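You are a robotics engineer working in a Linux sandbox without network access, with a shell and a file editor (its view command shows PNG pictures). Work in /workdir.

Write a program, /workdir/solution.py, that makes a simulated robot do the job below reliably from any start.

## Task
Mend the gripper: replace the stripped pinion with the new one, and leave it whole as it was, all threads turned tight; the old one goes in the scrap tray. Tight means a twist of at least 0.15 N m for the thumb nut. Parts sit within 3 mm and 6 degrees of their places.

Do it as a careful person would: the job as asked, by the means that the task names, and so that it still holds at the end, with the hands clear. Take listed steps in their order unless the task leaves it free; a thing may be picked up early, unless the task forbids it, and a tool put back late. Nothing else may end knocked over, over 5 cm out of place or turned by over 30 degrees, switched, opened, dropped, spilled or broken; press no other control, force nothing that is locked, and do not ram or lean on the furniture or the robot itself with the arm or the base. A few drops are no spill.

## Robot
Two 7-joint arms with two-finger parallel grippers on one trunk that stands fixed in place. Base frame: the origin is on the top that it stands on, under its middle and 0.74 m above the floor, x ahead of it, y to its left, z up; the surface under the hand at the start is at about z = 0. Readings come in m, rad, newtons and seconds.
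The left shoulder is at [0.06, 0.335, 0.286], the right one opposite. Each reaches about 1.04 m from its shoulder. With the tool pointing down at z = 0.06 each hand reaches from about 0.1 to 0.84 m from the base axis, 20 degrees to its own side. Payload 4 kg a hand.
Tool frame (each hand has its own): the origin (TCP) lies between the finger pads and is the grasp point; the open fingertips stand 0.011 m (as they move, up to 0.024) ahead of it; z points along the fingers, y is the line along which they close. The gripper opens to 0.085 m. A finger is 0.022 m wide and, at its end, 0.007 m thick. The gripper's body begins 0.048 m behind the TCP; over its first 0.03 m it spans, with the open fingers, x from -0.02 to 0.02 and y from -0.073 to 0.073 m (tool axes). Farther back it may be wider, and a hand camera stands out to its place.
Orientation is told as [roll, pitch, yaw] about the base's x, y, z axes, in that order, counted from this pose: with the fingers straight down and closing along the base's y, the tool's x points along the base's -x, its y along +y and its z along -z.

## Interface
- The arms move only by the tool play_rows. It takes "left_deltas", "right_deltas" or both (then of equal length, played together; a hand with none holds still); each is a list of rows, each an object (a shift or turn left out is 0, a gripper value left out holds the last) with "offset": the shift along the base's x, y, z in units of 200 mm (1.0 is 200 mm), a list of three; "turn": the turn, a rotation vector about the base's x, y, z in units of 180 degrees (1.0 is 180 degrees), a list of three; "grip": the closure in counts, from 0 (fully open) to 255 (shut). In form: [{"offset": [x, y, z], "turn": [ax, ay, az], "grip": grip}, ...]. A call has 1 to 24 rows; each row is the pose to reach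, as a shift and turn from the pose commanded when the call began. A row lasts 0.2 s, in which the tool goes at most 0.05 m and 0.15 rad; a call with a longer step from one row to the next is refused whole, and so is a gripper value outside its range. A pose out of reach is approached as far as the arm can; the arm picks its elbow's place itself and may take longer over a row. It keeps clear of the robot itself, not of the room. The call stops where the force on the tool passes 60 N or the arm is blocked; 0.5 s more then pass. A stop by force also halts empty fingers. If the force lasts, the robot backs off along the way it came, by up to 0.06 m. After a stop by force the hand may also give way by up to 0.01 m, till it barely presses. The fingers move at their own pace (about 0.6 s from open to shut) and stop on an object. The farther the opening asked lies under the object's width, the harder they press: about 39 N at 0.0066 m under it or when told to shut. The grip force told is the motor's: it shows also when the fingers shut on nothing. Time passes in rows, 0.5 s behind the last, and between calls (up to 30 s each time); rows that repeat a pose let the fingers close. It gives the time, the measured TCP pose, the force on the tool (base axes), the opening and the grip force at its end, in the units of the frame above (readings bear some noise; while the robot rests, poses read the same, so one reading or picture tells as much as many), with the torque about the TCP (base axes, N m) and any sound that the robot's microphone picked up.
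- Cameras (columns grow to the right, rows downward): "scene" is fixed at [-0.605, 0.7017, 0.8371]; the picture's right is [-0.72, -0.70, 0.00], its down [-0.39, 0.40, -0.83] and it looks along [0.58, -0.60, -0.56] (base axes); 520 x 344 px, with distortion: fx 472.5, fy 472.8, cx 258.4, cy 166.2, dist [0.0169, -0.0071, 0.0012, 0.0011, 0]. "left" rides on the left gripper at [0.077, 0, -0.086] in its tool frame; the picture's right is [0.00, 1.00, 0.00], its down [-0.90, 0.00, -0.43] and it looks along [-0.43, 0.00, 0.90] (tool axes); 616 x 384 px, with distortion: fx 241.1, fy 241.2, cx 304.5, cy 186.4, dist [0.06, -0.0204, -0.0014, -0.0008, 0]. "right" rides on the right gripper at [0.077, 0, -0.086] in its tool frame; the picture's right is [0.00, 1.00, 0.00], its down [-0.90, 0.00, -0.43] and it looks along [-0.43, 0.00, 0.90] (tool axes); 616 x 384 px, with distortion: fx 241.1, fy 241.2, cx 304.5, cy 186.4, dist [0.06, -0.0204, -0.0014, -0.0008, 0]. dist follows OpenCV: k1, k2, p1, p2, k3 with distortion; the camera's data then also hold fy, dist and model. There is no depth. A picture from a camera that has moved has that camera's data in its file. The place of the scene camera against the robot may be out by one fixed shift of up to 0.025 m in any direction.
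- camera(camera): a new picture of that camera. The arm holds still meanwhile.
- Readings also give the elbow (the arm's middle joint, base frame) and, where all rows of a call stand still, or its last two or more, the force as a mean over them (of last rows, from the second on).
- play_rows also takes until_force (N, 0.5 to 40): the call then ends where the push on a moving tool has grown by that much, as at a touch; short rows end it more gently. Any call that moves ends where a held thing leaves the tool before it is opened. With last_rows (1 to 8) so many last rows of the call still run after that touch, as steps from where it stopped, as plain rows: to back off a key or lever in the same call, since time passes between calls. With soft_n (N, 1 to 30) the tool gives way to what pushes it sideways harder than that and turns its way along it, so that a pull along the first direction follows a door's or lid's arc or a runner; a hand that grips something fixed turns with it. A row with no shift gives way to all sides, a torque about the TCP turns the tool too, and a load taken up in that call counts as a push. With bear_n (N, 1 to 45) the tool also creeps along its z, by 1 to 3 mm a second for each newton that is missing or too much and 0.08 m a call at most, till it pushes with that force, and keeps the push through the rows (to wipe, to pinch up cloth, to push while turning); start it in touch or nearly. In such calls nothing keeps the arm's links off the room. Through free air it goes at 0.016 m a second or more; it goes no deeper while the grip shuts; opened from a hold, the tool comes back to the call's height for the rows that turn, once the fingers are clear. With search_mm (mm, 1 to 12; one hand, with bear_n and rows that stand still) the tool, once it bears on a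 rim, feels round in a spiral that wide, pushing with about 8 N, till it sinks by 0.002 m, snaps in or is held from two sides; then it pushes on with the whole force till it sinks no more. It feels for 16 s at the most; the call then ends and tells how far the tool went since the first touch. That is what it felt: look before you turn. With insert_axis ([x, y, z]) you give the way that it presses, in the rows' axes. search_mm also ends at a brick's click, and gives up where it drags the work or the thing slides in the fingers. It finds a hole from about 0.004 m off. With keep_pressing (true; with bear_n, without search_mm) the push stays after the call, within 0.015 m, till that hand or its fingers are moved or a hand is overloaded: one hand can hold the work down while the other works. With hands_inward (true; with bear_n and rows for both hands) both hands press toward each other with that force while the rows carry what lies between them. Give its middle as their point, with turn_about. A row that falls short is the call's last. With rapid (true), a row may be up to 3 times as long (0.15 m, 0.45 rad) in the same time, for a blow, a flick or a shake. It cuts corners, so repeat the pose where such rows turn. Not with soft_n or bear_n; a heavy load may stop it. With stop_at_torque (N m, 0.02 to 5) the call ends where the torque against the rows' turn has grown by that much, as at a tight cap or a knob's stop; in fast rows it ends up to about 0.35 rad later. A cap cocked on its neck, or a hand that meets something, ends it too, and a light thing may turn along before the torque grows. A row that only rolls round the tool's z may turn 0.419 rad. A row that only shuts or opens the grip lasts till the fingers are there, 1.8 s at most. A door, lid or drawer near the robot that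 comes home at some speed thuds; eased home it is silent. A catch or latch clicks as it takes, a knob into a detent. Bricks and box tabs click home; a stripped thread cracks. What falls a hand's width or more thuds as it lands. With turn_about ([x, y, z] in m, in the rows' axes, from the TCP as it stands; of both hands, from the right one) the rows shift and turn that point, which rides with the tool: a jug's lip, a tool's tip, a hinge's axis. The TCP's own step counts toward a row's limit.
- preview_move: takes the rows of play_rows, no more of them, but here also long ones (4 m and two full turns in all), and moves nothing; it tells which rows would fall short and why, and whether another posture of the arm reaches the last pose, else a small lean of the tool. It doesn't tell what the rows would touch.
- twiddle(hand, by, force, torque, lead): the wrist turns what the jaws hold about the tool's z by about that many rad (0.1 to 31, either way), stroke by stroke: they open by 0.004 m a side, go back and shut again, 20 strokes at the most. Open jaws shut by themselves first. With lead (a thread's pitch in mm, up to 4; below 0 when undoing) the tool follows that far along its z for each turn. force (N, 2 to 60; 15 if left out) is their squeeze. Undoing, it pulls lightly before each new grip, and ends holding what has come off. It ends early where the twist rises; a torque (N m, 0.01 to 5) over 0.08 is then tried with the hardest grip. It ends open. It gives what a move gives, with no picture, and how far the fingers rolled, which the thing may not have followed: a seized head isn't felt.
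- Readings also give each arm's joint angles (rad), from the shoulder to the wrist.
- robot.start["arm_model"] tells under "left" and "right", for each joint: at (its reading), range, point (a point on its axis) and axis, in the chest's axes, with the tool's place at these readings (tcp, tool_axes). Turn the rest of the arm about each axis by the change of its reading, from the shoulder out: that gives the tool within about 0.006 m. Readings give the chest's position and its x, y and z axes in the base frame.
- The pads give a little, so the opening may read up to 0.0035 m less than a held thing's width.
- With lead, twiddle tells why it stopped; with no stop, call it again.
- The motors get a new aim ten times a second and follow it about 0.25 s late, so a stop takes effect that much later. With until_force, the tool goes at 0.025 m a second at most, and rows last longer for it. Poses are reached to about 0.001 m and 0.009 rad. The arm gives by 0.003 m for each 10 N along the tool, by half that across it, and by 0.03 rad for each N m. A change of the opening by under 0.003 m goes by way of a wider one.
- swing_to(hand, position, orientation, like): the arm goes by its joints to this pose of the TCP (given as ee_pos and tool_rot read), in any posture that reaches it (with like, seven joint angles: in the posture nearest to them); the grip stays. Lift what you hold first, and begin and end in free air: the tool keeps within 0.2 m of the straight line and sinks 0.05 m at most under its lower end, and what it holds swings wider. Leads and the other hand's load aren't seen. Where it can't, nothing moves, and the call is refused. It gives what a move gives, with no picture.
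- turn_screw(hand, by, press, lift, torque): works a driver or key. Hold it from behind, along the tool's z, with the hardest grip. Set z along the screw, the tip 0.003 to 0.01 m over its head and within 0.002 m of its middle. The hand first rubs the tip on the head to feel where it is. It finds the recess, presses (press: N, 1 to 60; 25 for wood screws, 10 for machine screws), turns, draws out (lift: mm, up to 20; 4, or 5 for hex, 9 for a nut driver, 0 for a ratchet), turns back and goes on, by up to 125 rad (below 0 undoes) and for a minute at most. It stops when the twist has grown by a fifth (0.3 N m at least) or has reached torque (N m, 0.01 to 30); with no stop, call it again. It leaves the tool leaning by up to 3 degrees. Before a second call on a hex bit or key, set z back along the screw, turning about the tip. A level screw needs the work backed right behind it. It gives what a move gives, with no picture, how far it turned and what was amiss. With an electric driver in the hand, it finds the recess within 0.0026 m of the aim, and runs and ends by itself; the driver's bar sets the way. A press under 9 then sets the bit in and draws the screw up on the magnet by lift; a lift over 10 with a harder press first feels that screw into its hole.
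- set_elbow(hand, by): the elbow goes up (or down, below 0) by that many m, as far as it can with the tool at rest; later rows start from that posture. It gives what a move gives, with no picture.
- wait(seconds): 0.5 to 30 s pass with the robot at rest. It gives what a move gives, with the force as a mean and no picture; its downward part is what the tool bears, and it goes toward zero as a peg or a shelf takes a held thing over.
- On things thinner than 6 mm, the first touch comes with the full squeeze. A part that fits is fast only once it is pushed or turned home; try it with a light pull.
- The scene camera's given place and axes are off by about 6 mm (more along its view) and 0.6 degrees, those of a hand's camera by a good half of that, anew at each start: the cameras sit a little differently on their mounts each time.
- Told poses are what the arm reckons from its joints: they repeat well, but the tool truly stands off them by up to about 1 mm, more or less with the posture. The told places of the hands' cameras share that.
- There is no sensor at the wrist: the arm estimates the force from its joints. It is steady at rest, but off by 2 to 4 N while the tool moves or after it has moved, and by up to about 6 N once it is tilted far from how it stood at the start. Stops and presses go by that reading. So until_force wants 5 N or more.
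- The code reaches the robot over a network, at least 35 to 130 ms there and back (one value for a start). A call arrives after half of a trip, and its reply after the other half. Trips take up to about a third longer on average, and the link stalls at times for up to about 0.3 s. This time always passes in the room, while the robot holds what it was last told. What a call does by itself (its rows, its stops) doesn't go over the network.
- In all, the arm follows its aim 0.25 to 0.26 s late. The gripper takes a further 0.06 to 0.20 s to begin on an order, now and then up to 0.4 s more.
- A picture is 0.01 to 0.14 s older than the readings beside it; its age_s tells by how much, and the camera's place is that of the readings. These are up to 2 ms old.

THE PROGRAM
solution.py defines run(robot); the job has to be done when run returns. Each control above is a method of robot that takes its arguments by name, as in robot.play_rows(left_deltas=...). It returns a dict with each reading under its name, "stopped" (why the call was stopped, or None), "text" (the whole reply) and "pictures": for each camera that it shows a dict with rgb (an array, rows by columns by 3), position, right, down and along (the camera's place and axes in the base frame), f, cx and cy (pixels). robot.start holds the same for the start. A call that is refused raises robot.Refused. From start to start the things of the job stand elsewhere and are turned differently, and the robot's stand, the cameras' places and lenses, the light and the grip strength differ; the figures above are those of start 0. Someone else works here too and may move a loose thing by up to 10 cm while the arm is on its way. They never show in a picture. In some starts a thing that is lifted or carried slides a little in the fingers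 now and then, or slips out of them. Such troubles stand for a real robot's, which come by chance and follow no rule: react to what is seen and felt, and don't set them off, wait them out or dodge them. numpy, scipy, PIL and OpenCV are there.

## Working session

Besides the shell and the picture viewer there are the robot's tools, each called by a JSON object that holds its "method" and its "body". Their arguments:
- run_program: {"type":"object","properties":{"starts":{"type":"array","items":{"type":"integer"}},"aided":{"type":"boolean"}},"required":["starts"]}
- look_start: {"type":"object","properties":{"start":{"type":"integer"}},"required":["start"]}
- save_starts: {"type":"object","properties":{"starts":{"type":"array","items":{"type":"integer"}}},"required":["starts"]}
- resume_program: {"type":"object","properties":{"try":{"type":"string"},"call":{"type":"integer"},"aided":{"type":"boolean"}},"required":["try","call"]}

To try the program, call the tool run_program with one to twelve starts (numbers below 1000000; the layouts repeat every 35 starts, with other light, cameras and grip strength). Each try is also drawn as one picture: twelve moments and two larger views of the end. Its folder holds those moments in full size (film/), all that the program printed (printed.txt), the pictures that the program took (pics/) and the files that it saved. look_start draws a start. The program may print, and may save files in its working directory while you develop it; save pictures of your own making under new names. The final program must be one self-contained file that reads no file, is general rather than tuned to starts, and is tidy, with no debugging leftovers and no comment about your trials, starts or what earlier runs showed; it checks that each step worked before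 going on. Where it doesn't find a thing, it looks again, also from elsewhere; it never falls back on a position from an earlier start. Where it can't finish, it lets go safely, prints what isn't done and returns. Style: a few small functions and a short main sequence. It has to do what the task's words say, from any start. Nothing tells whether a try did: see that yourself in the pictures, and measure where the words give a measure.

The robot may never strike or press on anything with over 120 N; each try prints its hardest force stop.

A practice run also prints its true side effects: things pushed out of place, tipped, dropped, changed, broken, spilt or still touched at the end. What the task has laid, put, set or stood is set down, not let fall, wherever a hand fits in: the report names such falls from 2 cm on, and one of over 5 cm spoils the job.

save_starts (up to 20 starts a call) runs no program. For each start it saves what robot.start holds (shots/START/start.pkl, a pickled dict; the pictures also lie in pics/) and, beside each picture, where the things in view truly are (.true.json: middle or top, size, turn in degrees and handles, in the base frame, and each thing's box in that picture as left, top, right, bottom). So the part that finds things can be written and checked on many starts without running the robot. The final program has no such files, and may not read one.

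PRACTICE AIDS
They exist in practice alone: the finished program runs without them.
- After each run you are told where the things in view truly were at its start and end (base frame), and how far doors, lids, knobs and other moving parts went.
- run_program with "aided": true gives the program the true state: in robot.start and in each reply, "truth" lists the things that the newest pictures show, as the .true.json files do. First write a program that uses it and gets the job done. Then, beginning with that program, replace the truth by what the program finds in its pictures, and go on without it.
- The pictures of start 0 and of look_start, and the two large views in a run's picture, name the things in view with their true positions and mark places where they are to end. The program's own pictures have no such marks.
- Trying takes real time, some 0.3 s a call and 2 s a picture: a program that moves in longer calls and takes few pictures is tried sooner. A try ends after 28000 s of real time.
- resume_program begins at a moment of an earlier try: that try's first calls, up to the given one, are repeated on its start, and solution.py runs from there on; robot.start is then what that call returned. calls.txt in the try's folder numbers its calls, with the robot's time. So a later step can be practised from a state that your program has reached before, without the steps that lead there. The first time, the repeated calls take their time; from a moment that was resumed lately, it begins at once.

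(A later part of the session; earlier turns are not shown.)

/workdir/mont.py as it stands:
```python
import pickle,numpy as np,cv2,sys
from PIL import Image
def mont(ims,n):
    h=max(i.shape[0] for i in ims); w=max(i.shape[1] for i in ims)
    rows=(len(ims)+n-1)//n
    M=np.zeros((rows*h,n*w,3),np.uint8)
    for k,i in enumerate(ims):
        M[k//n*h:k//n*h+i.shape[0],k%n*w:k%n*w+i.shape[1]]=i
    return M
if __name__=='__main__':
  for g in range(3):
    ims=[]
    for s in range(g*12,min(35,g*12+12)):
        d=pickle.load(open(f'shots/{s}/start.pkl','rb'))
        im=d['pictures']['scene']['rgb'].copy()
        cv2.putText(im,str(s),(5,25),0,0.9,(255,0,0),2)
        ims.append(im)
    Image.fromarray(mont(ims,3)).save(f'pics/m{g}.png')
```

View /workdir/pics/m0.png

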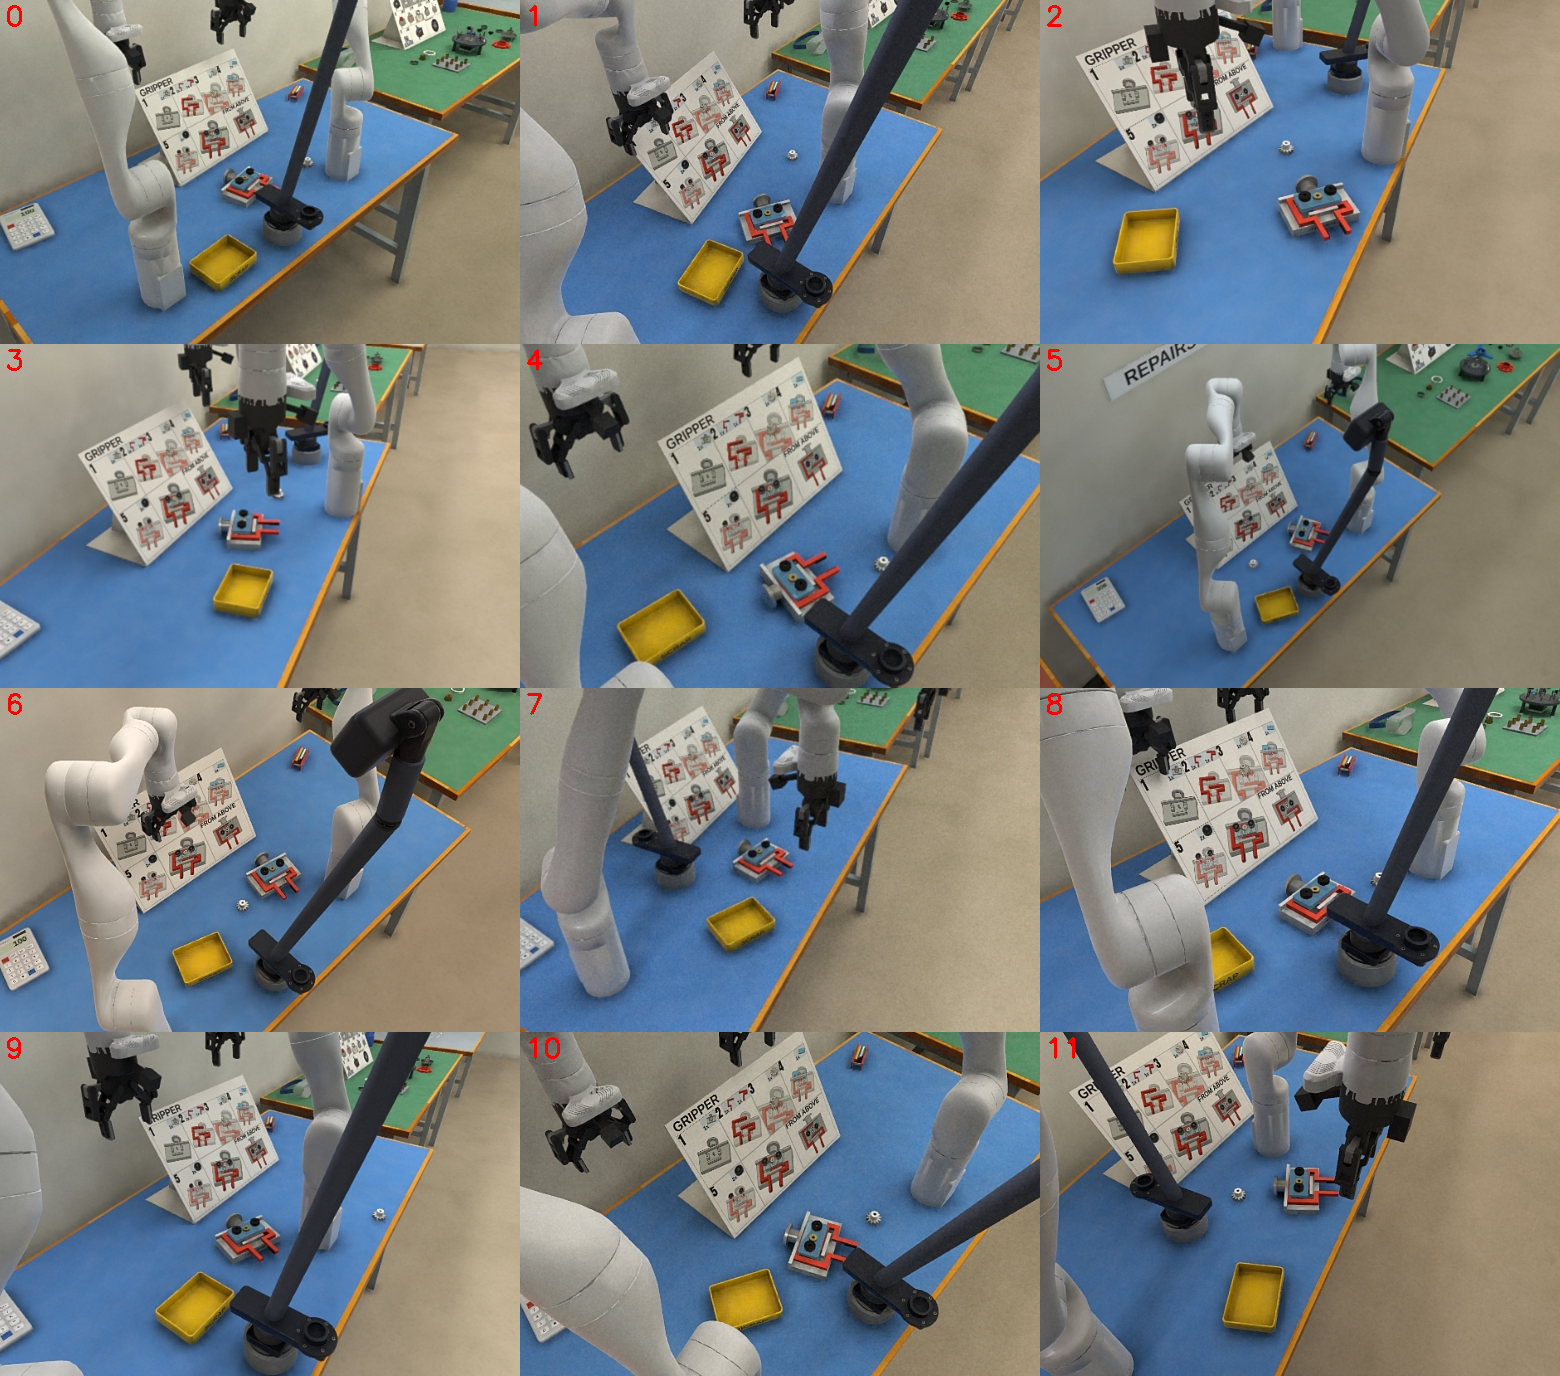

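View /workdir/pics/m1.png

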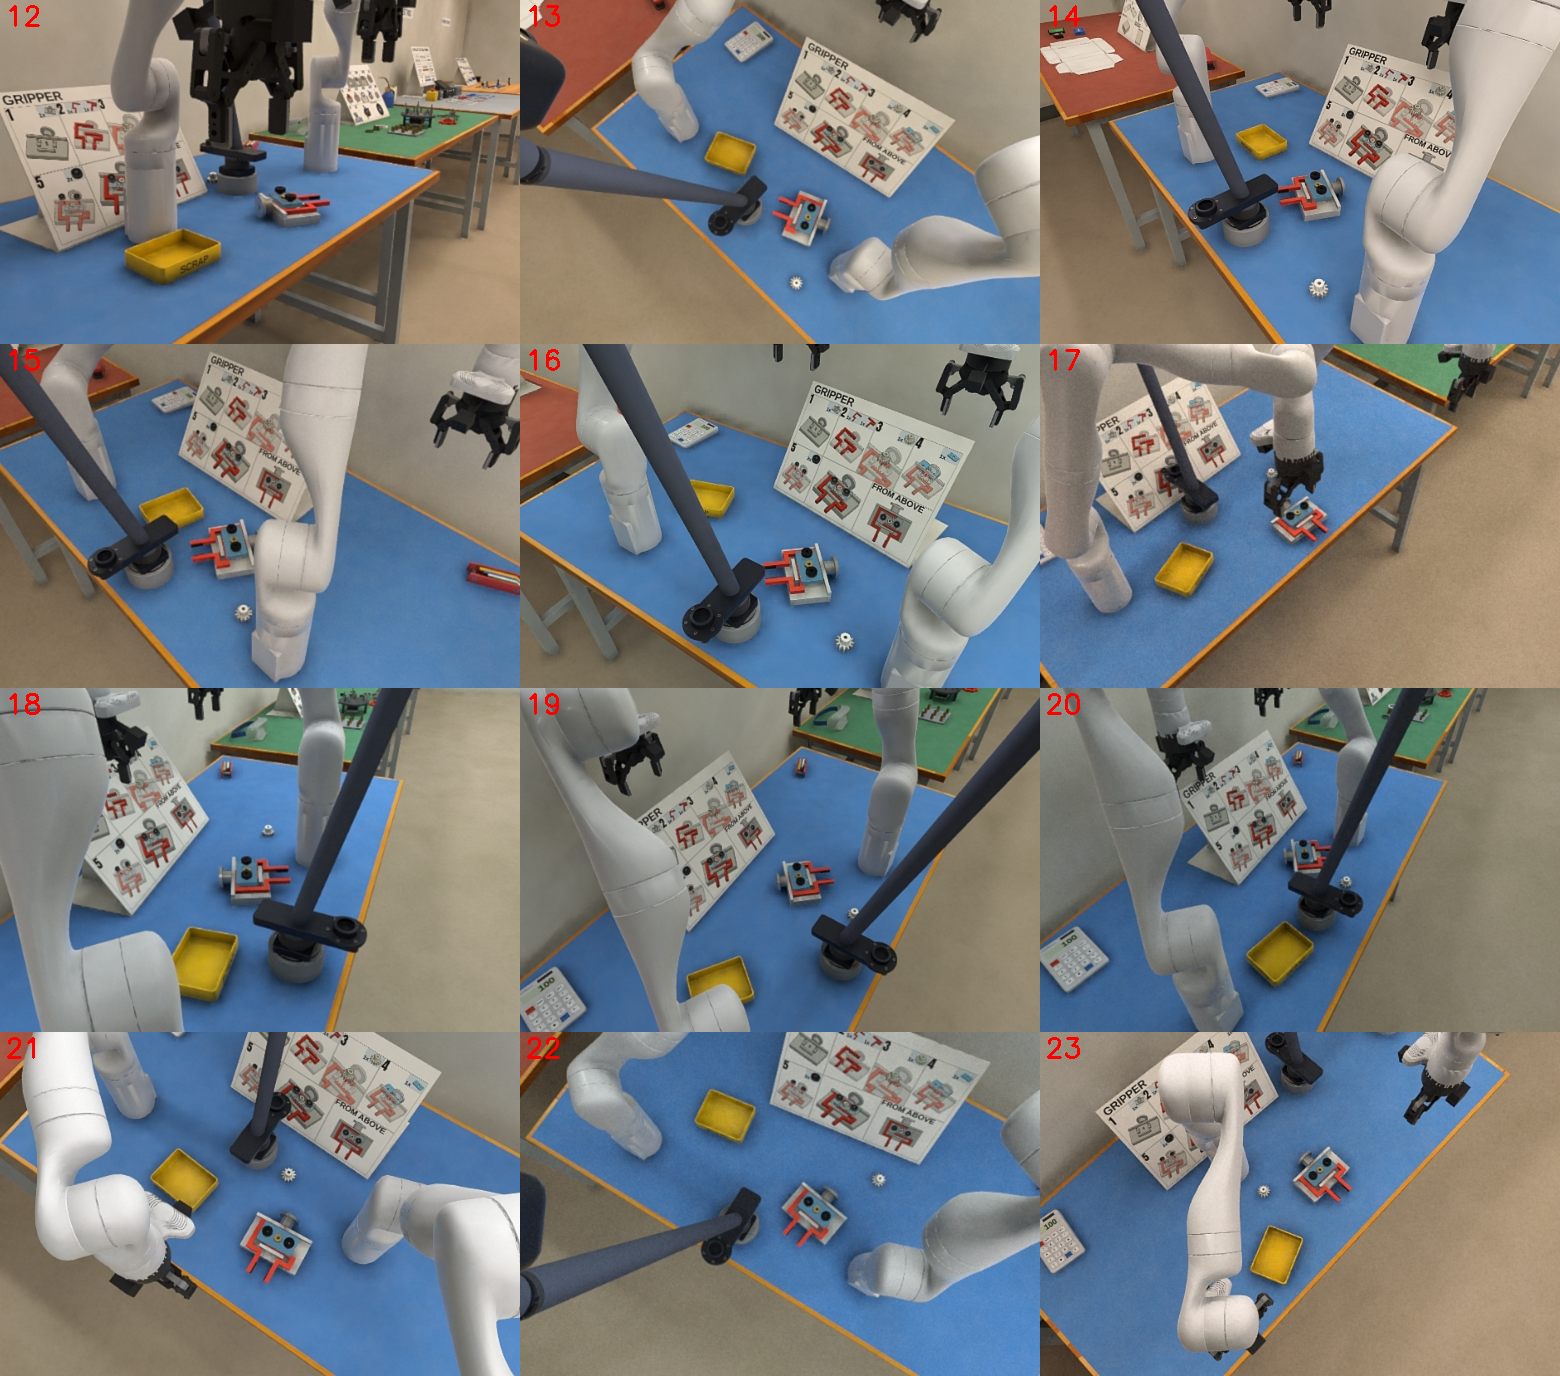

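View /workdir/pics/m2.png

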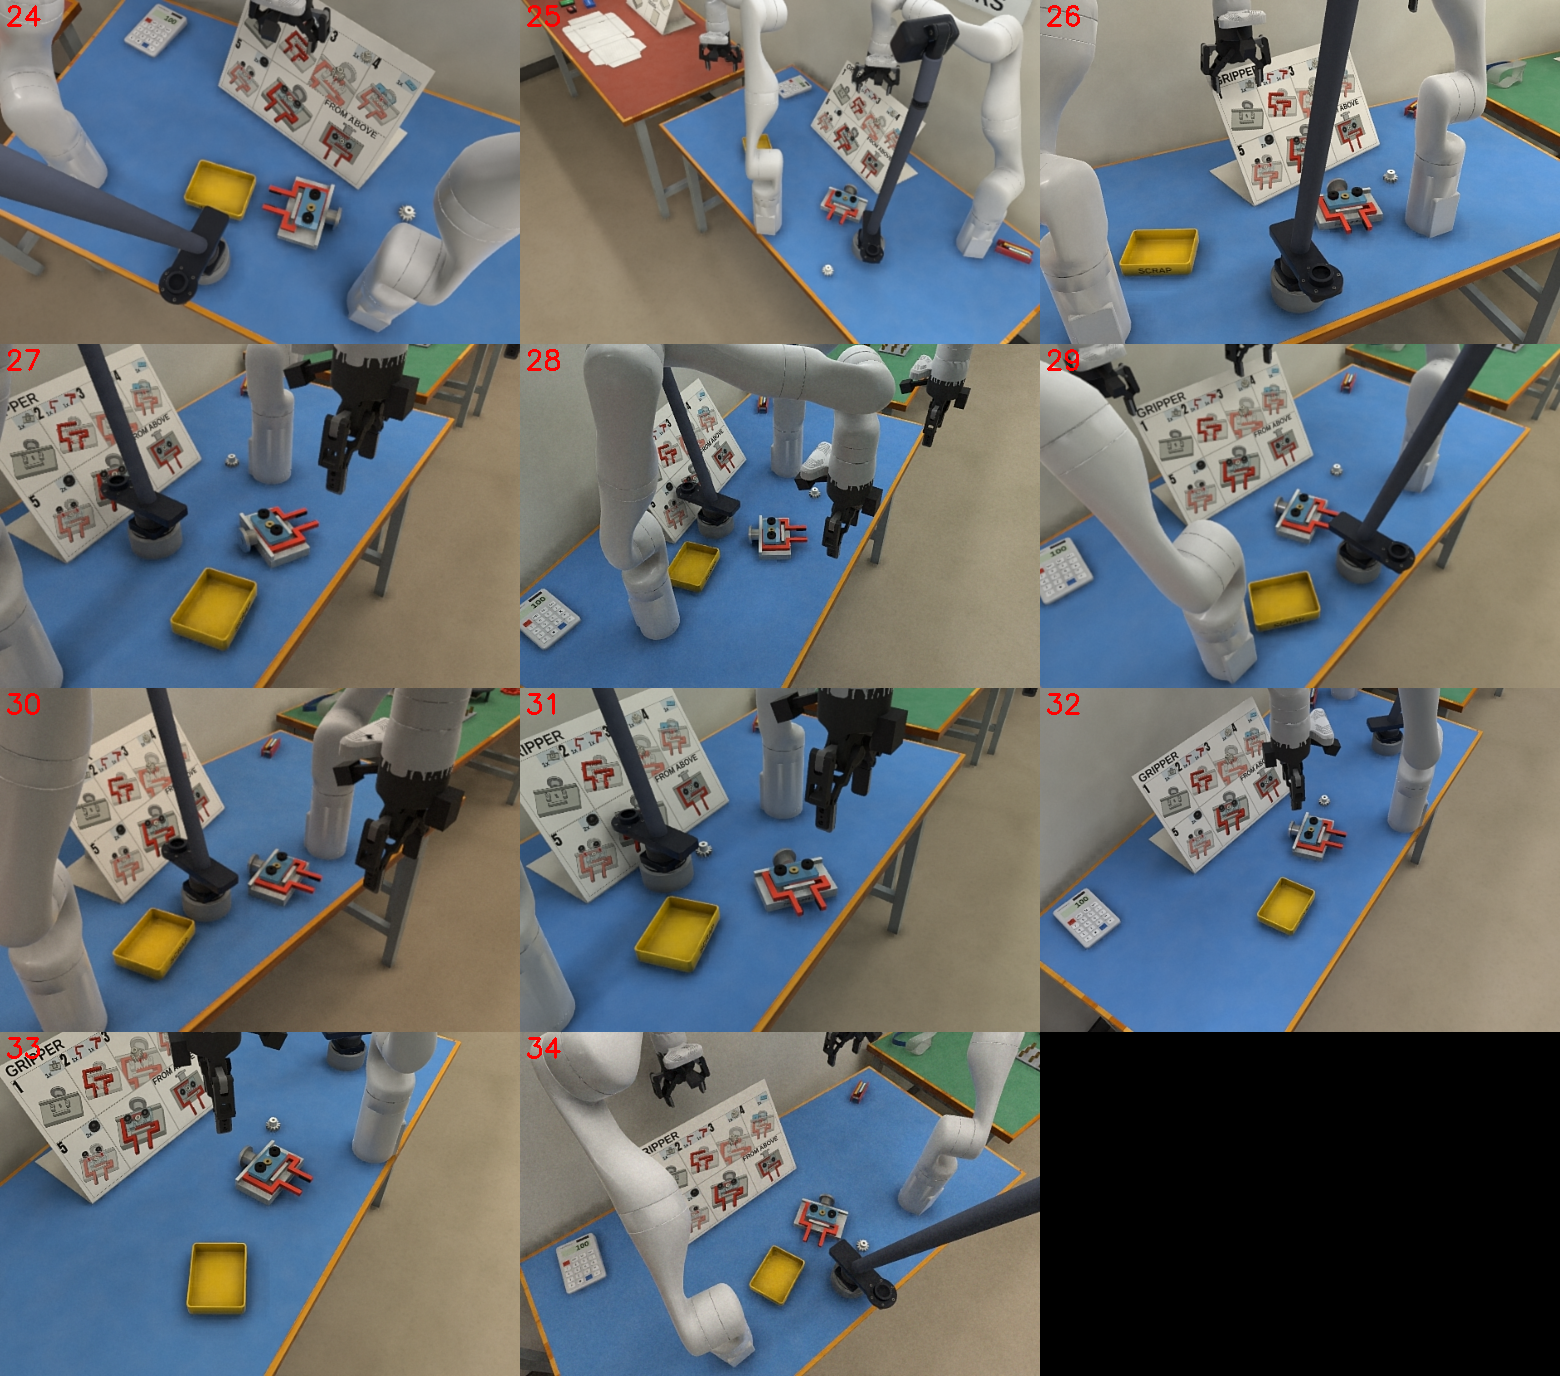

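```bash
cd /workdir; cat > lib0.py <<'E'
import numpy as np, cv2, pickle
from scipy.spatial.transform import Rotation as Rot
R0 = np.diag([-1.0, 1.0, -1.0])
def rot(rpy): return Rot.from_euler('xyz', rpy).as_matrix() @ R0
class Arm:
    def __init__(s, robot, hand):
        s.robot, s.hand = robot, hand
        s.last = robot.start
        s.p = np.array(s.get('ee_pos')); s.R = rot(s.get('tool_rot'))
    def get(s, k): return s.last[s.hand + '_' + k]
    def sync(s):
        s.p = np.array(s.get('ee_pos')); s.R = rot(s.get('tool_rot'))
    def rows(s, rows, **kw):
        s.last = s.robot.play_rows(**{s.hand + '_deltas': rows}, **kw)
        return s.last
    def move(s, p=None, R=None, grip=None, step=0.045, astep=0.14, **kw):
        p = s.p if p is None else np.array(p, float); R = s.R if R is None else R
        d = p - s.p; w = Rot.from_matrix(R @ s.R.T).as_rotvec()
        n = max(1, int(np.ceil(max(np.linalg.norm(d) / step, np.linalg.norm(w) / astep))))
        done = 0
        while done < n:
            m = min(24, n - done)
            rows = [dict(offset=list(d * k / n / 0.2), turn=list(w * k / n / np.pi)) for k in range(1, m + 1)]
            if grip is not None:
                for r in rows: r['grip'] = grip
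            r = s.rows(rows, **kw)
            done += m
            if r['stopped']:
                s.sync(); return r
        s.p, s.R = p, R
        return r
    def grip(s, g): return s.rows([dict(grip=g)])
    def show(s, tag=''):
        r = s.last
        print(tag, 't', r['time'], 'pos', s.get('ee_pos'), 'rot', s.get('tool_rot'), 'F', s.get('contact_force'), 'M', s.get('moment'), 'w', s.get('gripper_width'), 'gf', s.get('grip_force'), 'stop', r['stopped'])
def truth(r, name): return [t for t in r.get('truth', []) if t['name'] == name]
E
cat > e1.py <<'E'
def run(robot):
    print(robot.start['truth'])
    c = truth(robot.start, 'window cover')[0]
    p = np.array(c['centre']); yaw = np.radians(c['yaw'])
    a = Arm(robot, 'left')
    r = a.move([p[0], p[1], 0.25]); print(r['text']); print(r.keys(), r['pictures'].keys())
    r = robot.camera(camera='left'); print(r['text']); print(r.keys()); print(r['truth'])
    for k, (dy, z) in enumerate([(np.pi/2, 0.12), (np.pi/2, 0.075), (np.pi, 0.075), (0, 0.075)]):
        a.move([p[0], p[1], z], rot([0, 0, yaw + dy])); a.show()
        robot.camera(camera='left')
    # camera straight above
    R = rot([0, 0.44, yaw + np.pi/2])
    cam = np.array([p[0], p[1], 0.16])
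    a.move([p[0], p[1], 0.12], rot([0, 0, yaw + np.pi/2]))
    a.move(cam - R @ np.array([0.077, 0, -0.086]) + [0,0,0.04], R); a.show()
    robot.camera(camera='left')
    # leaflet
    a.move([0.36, 0.33, 0.25], rot([0, -0.6, -0.85])); a.show()
    robot.camera(camera='left')
E
cat lib0.py e1.py > solution.py
```

```text
(no output)
```

{"method": "run_program", "body": {"starts": [3], "aided": true}}

```text
start 3: the program ran to its end; ended at 22 s after 15 calls; force stops 0; side effects: none; picture: runs/004_start3/film.png
truly, at the start (base frame, m): gripper body middle [0.37, 0.338, 0.025], turned -116.0 degrees; short rack finger middle [0.306, 0.347, 0.025], turned -116.0 degrees; long rack finger middle [0.341, 0.374, 0.025], turned -116.0 degrees; new pinion middle [0.196, 0.199, 0.012], turned 78.0 degrees; window cover middle [0.364, 0.341, 0.036], turned -116.0 degrees; thumb nut middle [0.375, 0.365, 0.047], turned -116.0 degrees; thumb nut middle [0.352, 0.317, 0.047], turned -116.0 degrees; stripped pinion middle [0.364, 0.341, 0.032], turned -116.0 degrees; scrap tray top [0.445, 0.562, 0.004], turned -128.0 degrees; leaflet middle [0.529, 0.172, 0.133], turned -139.0 degrees; scrap tray middle [0.445, 0.562, 0.015], turned -128.0 degrees
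truly, at the end (base frame, m): gripper body middle [0.37, 0.338, 0.025], turned -116.0 degrees; short rack finger middle [0.306, 0.347, 0.025], turned -116.0 degrees; long rack finger middle [0.341, 0.374, 0.025], turned -116.0 degrees; new pinion middle [0.196, 0.199, 0.012], turned 78.0 degrees; window cover middle [0.364, 0.341, 0.036], turned -116.0 degrees; thumb nut middle [0.375, 0.365, 0.047], turned -116.0 degrees; thumb nut middle [0.352, 0.317, 0.047], turned -116.0 degrees; stripped pinion middle [0.364, 0.341, 0.032], turned -116.0 degrees; scrap tray top [0.445, 0.562, 0.004], turned -128.0 degrees; leaflet middle [0.529, 0.172, 0.133], turned -139.0 degrees; scrap tray middle [0.445, 0.562, 0.015], turned -128.0 degrees
'right_elbow', "left joints allow a turn about the tool's z of", 'chest position', 'chest axes', 'truth', 'pictures']) dict_keys([])
taken
dict_keys(['stopped', 'text', 'taken', 'truth', 'pictures'])
[{'name': 'gripper body', 'centre': [0.37, 0.338, 0.025], 'size': [0.14, 0.113, 0.05], 'yaw': -116.0, 'tilt': 0, 'foot_top_z': [0.0, 0.05]}, {'name': 'short rack finger', 'centre': [0.306, 0.347, 0.025], 'size': [0.073, 0.083, 0.01], 'yaw': -116.0, 'tilt': 0, 'foot_top_z': [0.02, 0.03]}, {'name': 'long rack finger', 'centre': [0.341, 0.374, 0.025], 'size': [0.073, 0.122, 0.01], 'yaw': -116.0, 'tilt': 0, 'foot_top_z': [0.02, 0.03]}, {'name': 'new pinion', 'centre': [0.196, 0.199, 0.012], 'size': [0.035, 0.035, 0.024], 'yaw': 78.0, 'tilt': 0, 'foot_top_z': [0.0, 0.024]}, {'name': 'window cover', 'centre': [0.364, 0.341, 0.036], 'size': [0.086, 0.046, 0.009], 'yaw': -116.0, 'tilt': 0, 'foot_top_z': [0.031, 0.04]}, {'name': 'thumb nut', 'centre': [0.375, 0.365, 0.047], 'size': [0.024, 0.024, 0.014], 'yaw': -116.0, 'tilt': 0, 'foot_top_z': [0.04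, 0.054]}, {'name': 'thumb nut', 'centre': [0.352, 0.317, 0.047], 'size': [0.024, 0.024, 0.014], 'yaw': -116.0, 'tilt': 0, 'foot_top_z': [0.04, 0.054]}, {'name': 'stripped pinion', 'centre': [0.364, 0.341, 0.032], 'size': [0.035, 0.035, 0.024], 'yaw': -116.0, 'tilt': 0, 'foot_top_z': [0.02, 0.044]}, {'name': 'scrap tray', 'top': [0.445, 0.562, 0.004], 'size': [0.12, 0.09], 'yaw': -128.0}, {'name': 'leaflet', 'centre': [0.529, 0.172, 0.133], 'size': [0.42, 0.193, 0.265], 'yaw': -139.0, 'tilt': 0, 'foot_top_z': [0.0, 0.265]}, {'name': 'scrap tray', 'centre': [0.445, 0.562, 0.015], 'size': [0.13, 0.1, 0.03], 'yaw': -128.0, 'tilt': 0, 'foot_top_z': [0.0, 0.03]}]
 t 4.8 pos [0.3633, 0.3413, 0.1196] rot [0.0, -0.002, -0.454] F [1.7, 0.2, 2.5] M [0.0, 0.21, 0.11] w 0.0853 gf 0.1 stop None
 t 5.8 pos [0.3636, 0.3418, 0.0747] rot [0.001, -0.002, -0.452] F [-0.5, 0.3, -0.5] M [-0.05, -0.13, 0.06] w 0.0853 gf 0.1 stop None
 t 9.0 pos [0.3638, 0.341, 0.0754] rot [0.005, -0.003, 1.121] F [1.2, -1.0, -1.7] M [0.19, 0.14, -0.04] w 0.0853 gf 0.0 stop None
 t 14.5 pos [0.3645, 0.3409, 0.0748] rot [-0.004, 0.0, -2.026] F [-0.7, 0.9, -0.2] M [-0.06, -0.08, -0.04] w 0.0853 gf 0.0 stop None
 t 19.7 pos [0.393, 0.3267, 0.0892] rot [0.005, 0.44, -0.452] F [1.9, -1.2, 0.1] M [0.17, 0.25, 0.13] w 0.0853 gf 0.0 stop None
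 t 22.1 pos [0.3598, 0.3305, 0.2503] rot [0.002, -0.602, -0.848] F [0.3, 0.9, 1.6] M [-0.08, 0.08, -0.2] w 0.0853 gf 0.0 stop None
```

```bash
cd /workdir; ls -R runs/004_start3 | head -60; cat runs/004_start3/calls.txt | cut -c1-200; head -c 4500 runs/004_start3/printed.txt | tail -c 2500
```

```text
runs/004_start3:
calls.txt
film
film.png
pics
printed.txt
solution.py

runs/004_start3/film:
00_0s.png
01_0s.png
02_6s.png
03_6s.png
04_6s.png
05_14s.png
06_14s.png
07_20s.png
08_20s.png
09_20s.png
10_22s.png
11_22s.png

runs/004_start3/pics:
000_left.json
000_left.png
000_right.json
000_right.png
000_scene.json
000_scene.png
002_left.json
002_left.png
004_left.json
004_left.png
007_left.json
007_left.png
009_left.json
009_left.png
012_left.json
012_left.png
016_left.json
016_left.png
018_left.json
018_left.png
1 3.0 s play_rows
2 3.2 s camera
3 4.8 s play_rows
4 4.9 s camera
5 5.8 s play_rows
6 5.9 s camera
7 9.0 s play_rows
8 9.2 s camera
9 14.5 s play_rows
10 14.6 s camera
11 17.6 s play_rows
12 19.7 s play_rows
13 19.8 s camera
14 22.1 s play_rows
15 22.2 s camera
53
right_grip_force: 0.3
right_joint angles: [0.89, 0.463, 0.012, 1.328, -0.01, 1.349, 2.26]
right_elbow: [0.182, -0.1872, 0.662]
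left joints allow a turn about the tool's z of: [6.109, 0.0]
chest position: [-0.0002, -0.0, 0.2857]
chest axes: [[1.0, 0.0, 0.0], [0.0, 1.0, 0.0], [0.0, 0.0, 1.0]]
dict_keys(['stopped', 'text', 'time', 'left_ee_pos', 'left_tool_rot', 'left_contact_force', 'left_moment', 'left_gripper_width', 'left_grip_force', 'left_joint angles', 'left_elbow', 'right_ee_pos', 'right_tool_rot', 'right_contact_force', 'right_moment', 'right_gripper_width', 'right_grip_force', 'right_joint angles', 'right_elbow', "left joints allow a turn about the tool's z of", 'chest position', 'chest axes', 'truth', 'pictures']) dict_keys([])
taken
dict_keys(['stopped', 'text', 'taken', 'truth', 'pictures'])
[{'name': 'gripper body', 'centre': [0.37, 0.338, 0.025], 'size': [0.14, 0.113, 0.05], 'yaw': -116.0, 'tilt': 0, 'foot_top_z': [0.0, 0.05]}, {'name': 'short rack finger', 'centre': [0.306, 0.347, 0.025], 'size': [0.073, 0.083, 0.01], 'yaw': -116.0, 'tilt': 0, 'foot_top_z': [0.02, 0.03]}, {'name': 'long rack finger', 'centre': [0.341, 0.374, 0.025], 'size': [0.073, 0.122, 0.01], 'yaw': -116.0, 'tilt': 0, 'foot_top_z': [0.02, 0.03]}, {'name': 'new pinion', 'centre': [0.196, 0.199, 0.012], 'size': [0.035, 0.035, 0.024], 'yaw': 78.0, 'tilt': 0, 'foot_top_z': [0.0, 0.024]}, {'name': 'window cover', 'centre': [0.364, 0.341, 0.036], 'size': [0.086, 0.046, 0.009], 'yaw': -116.0, 'tilt': 0, 'foot_top_z': [0.031, 0.04]}, {'name': 'thumb nut', 'centre': [0.375, 0.365, 0.047], 'size': [0.024, 0.024, 0.014], 'yaw': -116.0, 'tilt': 0, 'foot_top_z': [0.04, 0.054]}, {'name': 'thumb nut', 'centre': [0.352, 0.317, 0.047], 'size': [0.024, 0.024, 0.014], 'yaw': -116.0, 'tilt': 0, 'foot_top_z': [0.04, 0.054]}, {'name': 'stripped pinion', 'centre': [0.364, 0.341, 0.032], 'size': [0.035, 0.035, 0.024], 'yaw': -116.0, 'tilt':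 0, 'foot_top_z': [0.02, 0.044]}, {'name': 'scrap tray', 'top': [0.445, 0.562, 0.004], 'size': [0.12, 0.09], 'yaw': -128.0}, {'name': 'leaflet', 'centre': [0.529, 0.172, 0.133], 'size': [0.42, 0.193, 0.265], 'yaw': -139.0, 'tilt': 0, 'foot_top_z': [0.0, 0.265]}, {'name': 'scrap tray', 'centre': [0.445, 0.562, 0.015], 'size': [0.13, 0.1, 0.03], 'yaw': -128.0, 'tilt': 0, 'foot_top_z': [0.0, 0.03]}]
 t 4.8 pos [0.3633, 0.3413, 0.1196] rot [0.0, -0.002, -0.454] F [1.7, 0.2, 2.5] M [0.0, 0.21, 0.11] w 0.0853 gf 0.1 stop None
 t 5.8 pos [0.3636, 0.3418, 0.0747] rot
```

```bash
cd /workdir; python3 -c "
from mont import *
import glob
ims=[np.array(Image.open(f).convert('RGB')) for f in sorted(glob.glob('runs/004_start3/pics/*left.png'))[1:]]
Image.fromarray(mont(ims[:6],2)).save('pics/a.png')
Image.fromarray(cv2.resize(ims[6],None,fx=2.5,fy=2.5,interpolation=cv2.INTER_CUBIC)).save('pics/b.png')
"
```

```text
(no output)
```

View /workdir/pics/a.png

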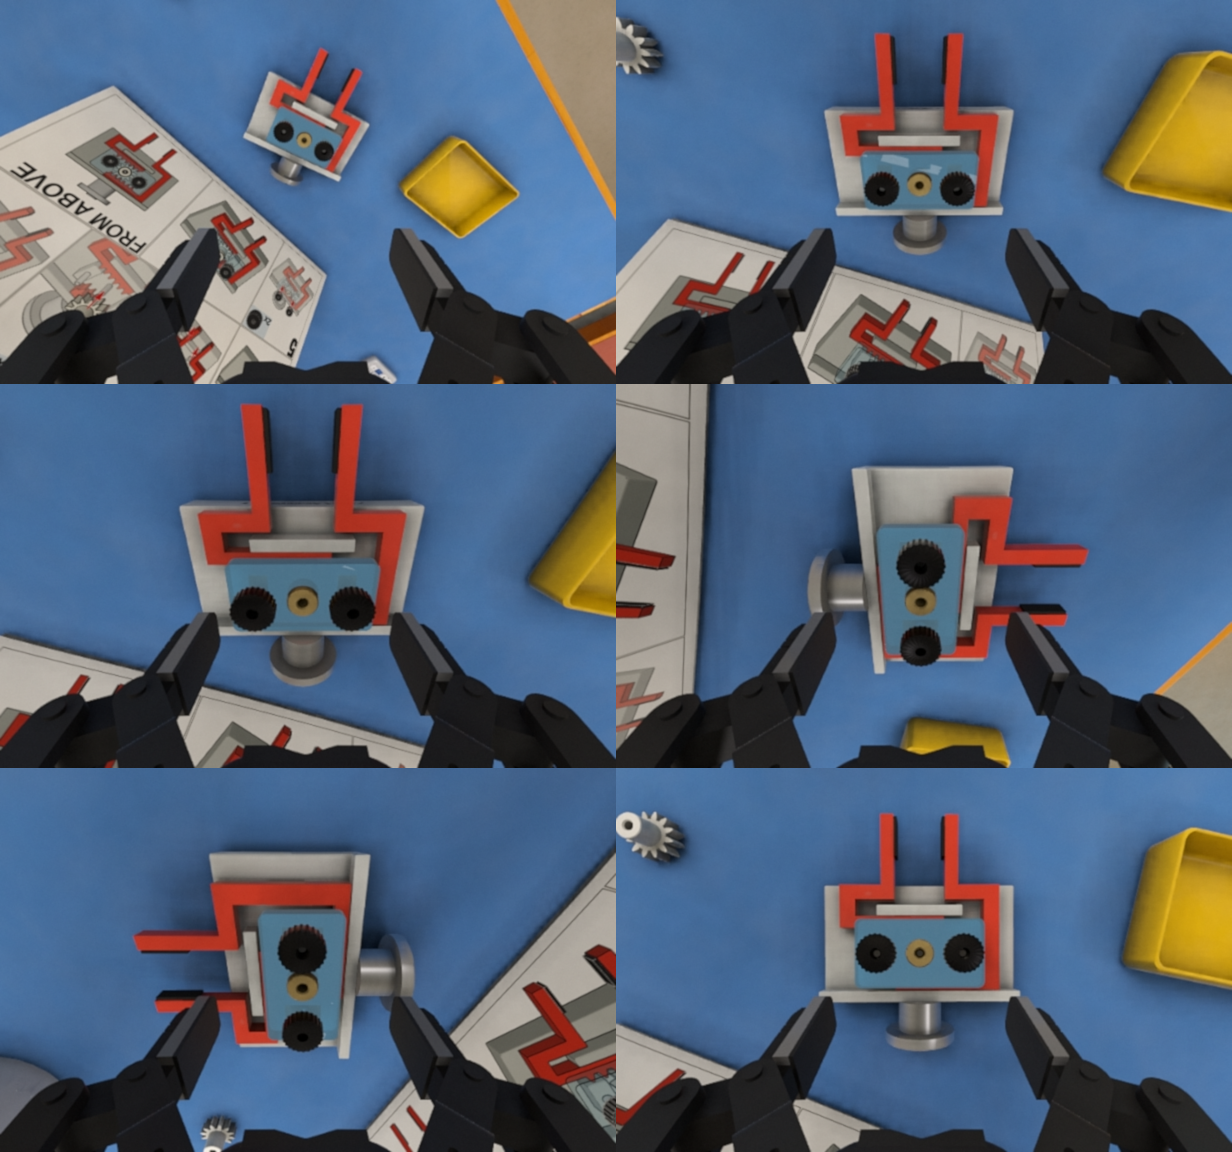

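View /workdir/pics/b.png

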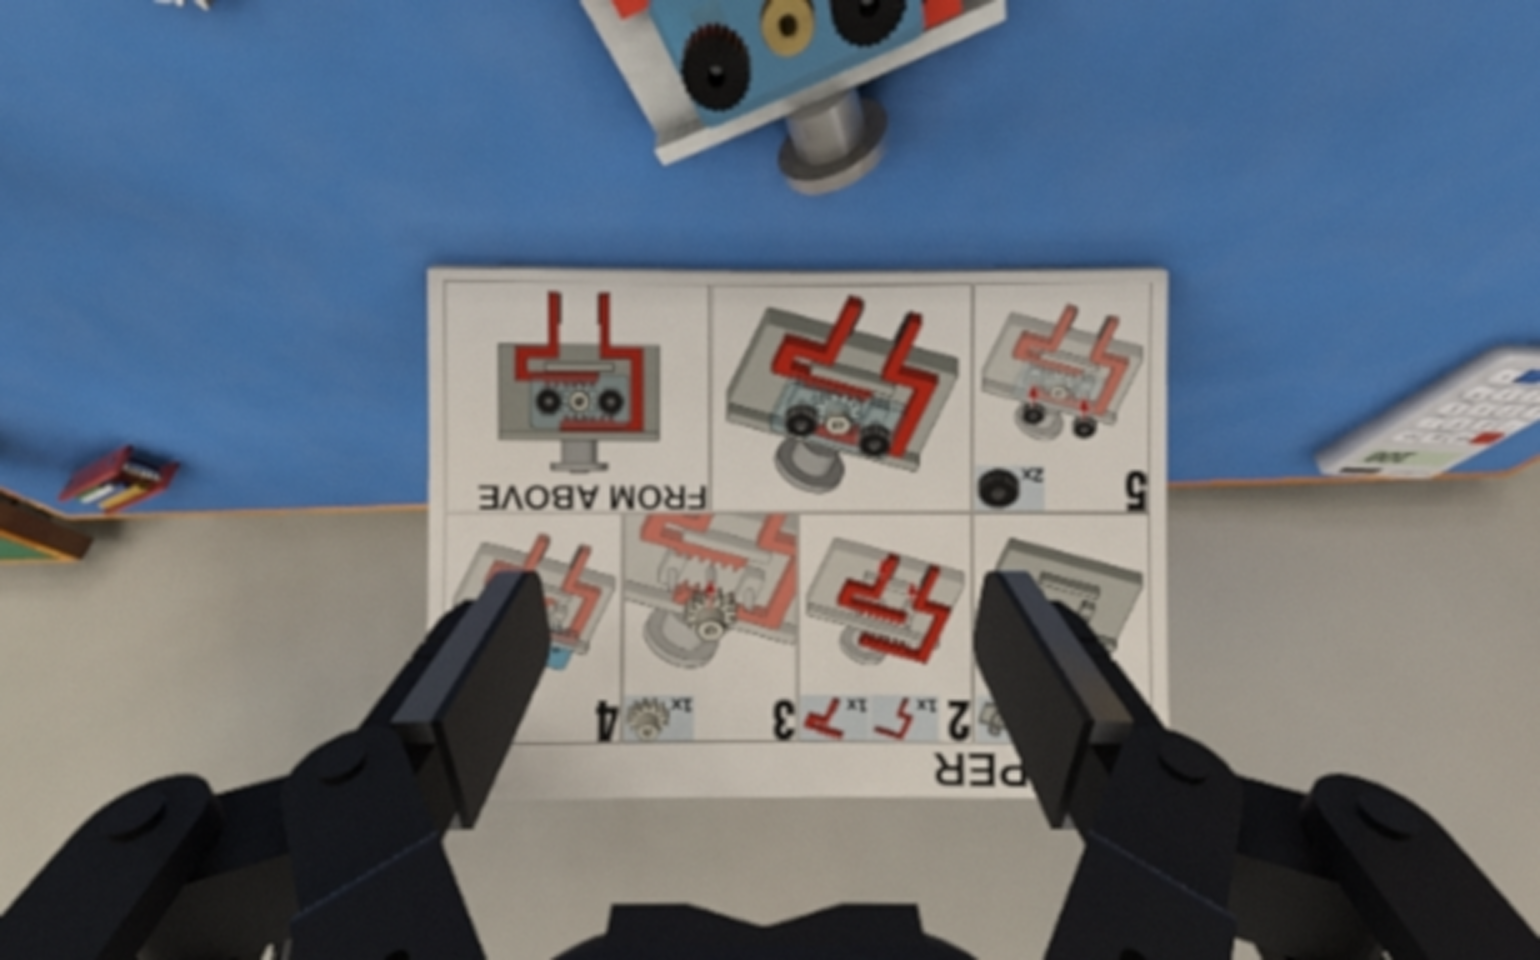

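```bash
cd /workdir; cat > e2.py <<'E'
def G(w): return int(round(255*(1-w/0.085)))
def run(robot):
    c = truth(robot.start, 'window cover')[0]
    p = np.array(c['centre']); yaw = np.radians(c['yaw'])
    u = np.array([np.cos(yaw), np.sin(yaw), 0]); v = np.array([-np.sin(yaw), np.cos(yaw), 0])
    o = np.array([p[0], p[1], 0]); Z = np.array([0, 0, 1.])
    a = Arm(robot, 'left')
    r = a.move(o + 0.25*Z)
    R = rot([0, 0, yaw + np.pi])
    for w in (0.07, 0.06, 0.05, 0.04, 0.03, 0.02, 0.01, 0.0):
        a.grip(G(w)); print(G(w), a.get('gripper_width'), a.get('grip_force'))
    robot.camera(camera='left')
    a.grip(G(0.036))
    n = o + 0.027*u
    a.move(n + 0.10*Z, R); a.show()
    robot.camera(camera='left')
    r = a.move(n + 0.070*Z, R, step=0.01, until_force=8); a.show()
    robot.camera(camera='left')
    print(a.last['text'])
    for i in range(3):
        a.last = robot.twiddle(hand='left', by=-20, force=30, lead=1.5) if i == 0 else a.last
        break
    print(a.last['text']); print([k for k in a.last])
    r = robot.camera(camera='left'); print(truth(r, 'thumb nut'))
E
cat lib0.py e2.py > solution.py
```

```text
(no output)
```

{"method": "run_program", "body": {"starts": [3], "aided": true}}

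```text
start 3: the program ran to its end; ended at 82 s after 17 calls; force stops 0; side effects: none; picture: runs/005_start3/film.png
truly, at the start (base frame, m): gripper body middle [0.37, 0.338, 0.025], turned -116.0 degrees; short rack finger middle [0.306, 0.347, 0.025], turned -116.0 degrees; long rack finger middle [0.341, 0.374, 0.025], turned -116.0 degrees; new pinion middle [0.196, 0.199, 0.012], turned 78.0 degrees; window cover middle [0.364, 0.341, 0.036], turned -116.0 degrees; thumb nut middle [0.375, 0.365, 0.047], turned -116.0 degrees; thumb nut middle [0.352, 0.317, 0.047], turned -116.0 degrees; stripped pinion middle [0.364, 0.341, 0.032], turned -116.0 degrees; scrap tray top [0.445, 0.562, 0.004], turned -128.0 degrees; leaflet middle [0.529, 0.172, 0.133], turned -139.0 degrees; scrap tray middle [0.445, 0.562, 0.015], turned -128.0 degrees
truly, at the end (base frame, m): gripper body middle [0.368, 0.338, 0.025], turned -116.0 degrees; short rack finger middle [0.305, 0.347, 0.025], turned -116.0 degrees; long rack finger middle [0.34, 0.374, 0.025], turned -116.0 degrees; new pinion middle [0.196, 0.199, 0.012], turned 78.0 degrees; window cover middle [0.362, 0.341, 0.036], turned -116.0 degrees; thumb nut middle [0.374, 0.365, 0.047], turned -116.0 degrees; thumb nut middle [0.35, 0.317, 0.049], turned -136.0 degrees; stripped pinion middle [0.362, 0.341, 0.032], turned -116.0 degrees; scrap tray top [0.445, 0.562, 0.004], turned -128.0 degrees; leaflet middle [0.529, 0.172, 0.133], turned -139.0 degrees; scrap tray middle [0.445, 0.562, 0.015], turned -128.0 degrees
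0.01, -0.01] w 0.036 gf 0.0 stop None
 t 20.6 pos [0.3518, 0.3162, 0.0699] rot [0.0, 0.002, 1.117] F [0.3, -1.4, 0.3] M [0.26, 0.01, 0.1] w 0.036 gf 0.1 stop None
time: 20.6
left_ee_pos: [0.3518, 0.3162, 0.0699]
left_tool_rot: [0.0, 0.002, 1.117]
left_contact_force: [0.3, -1.4, 0.3]
left_moment: [0.26, 0.01, 0.1]
left_gripper_width: 0.036
left_grip_force: 0.1
left_joint angles: [0.956, 0.902, 1.461, 2.358, -1.122, 1.049, -3.016]
left_elbow: [0.261, 0.0629, 0.5419]
right_ee_pos: [0.3721, 0.054, 0.284]
right_tool_rot: [0.003, 0.004, -0.004]
right_contact_force: [-0.1, 0.6, -0.8]
right_moment: [0.0, -0.05, 0.1]
right_gripper_width: 0.0853
right_grip_force: 0.1
right_joint angles: [0.89, 0.463, 0.012, 1.33, -0.01, 1.349, 2.26]
right_elbow: [0.182, -0.1871, 0.662]
left joints allow a turn about the tool's z of: [6.283, 0.0]
chest position: [-0.0002, -0.0, 0.2857]
chest axes: [[1.0, 0.0, 0.0], [0.0, 1.0, 0.0], [0.0, 0.0, 1.0]]
time: 81.6
left_ee_pos: [0.3495, 0.3164, 0.0724]
left_tool_rot: [-0.012, 0.003, 0.771]
left_contact_force: [-1.0, 0.2, -0.5]
left_mean force: [-1.14, 0.01, -0.41]
left_moment: [-0.1, -0.09, 0.12]
left_gripper_width: 0.0356
left_grip_force: 0.0
left_joint angles: [0.855, 0.661, 1.18, 2.367, -0.99, 0.763, -2.847]
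left_elbow: [0.24, 0.1369, 0.6141]
right_ee_pos: [0.3721, 0.054, 0.2838]
right_tool_rot: [0.003, 0.004, -0.004]
right_contact_force: [-0.8, -0.1, 0.8]
right_mean force: [-0.83, -0.04, 0.79]
right_moment: [-0.01, -0.15, -0.05]
right_gripper_width: 0.0853
right_grip_force: 0.1
right_joint angles: [0.89, 0.463, 0.012, 1.328, -0.01, 1.349, 2.26]
right_elbow: [0.182, -0.1871, 0.662]
chest position: [-0.0002, -0.0, 0.2857]
chest axes: [[1.0, 0.0, 0.0], [0.0, 1.0, 0.0], [0.0, 0.0, 1.0]]
fingers rolled: -12.217
strokes: 5
['stopped', 'text', 'time', 'left_ee_pos', 'left_tool_rot', 'left_contact_force', 'left_mean force', 'left_moment', 'left_gripper_width', 'left_grip_force', 'left_joint angles', 'left_elbow', 'right_ee_pos', 'right_tool_rot', 'right_contact_force', 'right_mean force', 'right_moment', 'right_gripper_width', 'right_grip_force', 'right_joint angles', 'right_elbow', 'chest position', 'chest axes', 'fingers rolled', 'strokes', 'truth', 'pictures']
[{'name': 'thumb nut', 'centre': [0.374, 0.365, 0.047], 'size': [0.024, 0.024, 0.014], 'yaw': -116.0, 'tilt': 0, 'foot_top_z': [0.04, 0.054]}, {'name': 'thumb nut', 'centre': [0.35, 0.317, 0.049], 'size': [0.024, 0.024, 0.014], 'yaw': -136.0, 'tilt': 0, 'foot_top_z': [0.042, 0.056]}]
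```

```bash
cd /workdir; head -12 runs/005_start3/printed.txt; cat runs/005_start3/calls.txt; cat > v.py <<'E'
from mont import *
import glob,sys
d=sys.argv[1]; sel=sys.argv[2] if len(sys.argv)>2 else '3:'; n=int(sys.argv[3]) if len(sys.argv)>3 else 2
sc=float(sys.argv[4]) if len(sys.argv)>4 else 1
fs=sorted(glob.glob(glob.glob(f'runs/{d}*')[0]+'/pics/*.png'))
fs=eval(f'fs[{sel}]') if ':' in sel else [fs[int(i)] for i in sel.split(',')]
ims=[]
for f in fs:
    im=np.array(Image.open(f).convert('RGB'))
    if len(sys.argv)>5:
        x0,y0,x1,y1=map(int,sys.argv[5].split(',')); im=im[y0:y1,x0:x1]
    im=cv2.resize(im,None,fx=sc,fy=sc,interpolation=cv2.INTER_CUBIC if sc>1 else cv2.INTER_AREA)
    cv2.putText(im,f.split('/')[-1][:-4],(3,14),0,0.5,(255,255,0),1); ims.append(im)
Image.fromarray(mont(ims,n)).save('pics/a.png'); print(len(fs))
E
python3 v.py 005 3: 2 2 150,80,460,300
```

```text
45 0.0704 0.2
75 0.0603 0.0
105 0.0504 0.0
135 0.0405 0.1
165 0.0304 0.1
195 0.0204 0.1
225 0.0104 0.1
255 0.0 29.1
 t 18.7 pos [0.3517, 0.3172, 0.1] rot [0.002, 0.0, 1.119] F [0.0, -0.5, 0.9] M [0.11, 0.01, -0.01] w 0.036 gf 0.0 stop None
 t 20.6 pos [0.3518, 0.3162, 0.0699] rot [0.0, 0.002, 1.117] F [0.3, -1.4, 0.3] M [0.26, 0.01, 0.1] w 0.036 gf 0.1 stop None
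time: 20.6
left_ee_pos: [0.3518, 0.3162, 0.0699]
1 3.0 s play_rows
2 4.1 s play_rows
3 5.1 s play_rows
4 6.2 s play_rows
5 7.2 s play_rows
6 8.3 s play_rows
7 9.3 s play_rows
8 10.4 s play_rows
9 11.6 s play_rows
10 11.8 s camera
11 13.1 s play_rows
12 18.7 s play_rows
13 18.8 s camera
14 20.6 s play_rows
15 20.8 s camera
16 81.6 s twiddle
17 81.7 s camera
4
```

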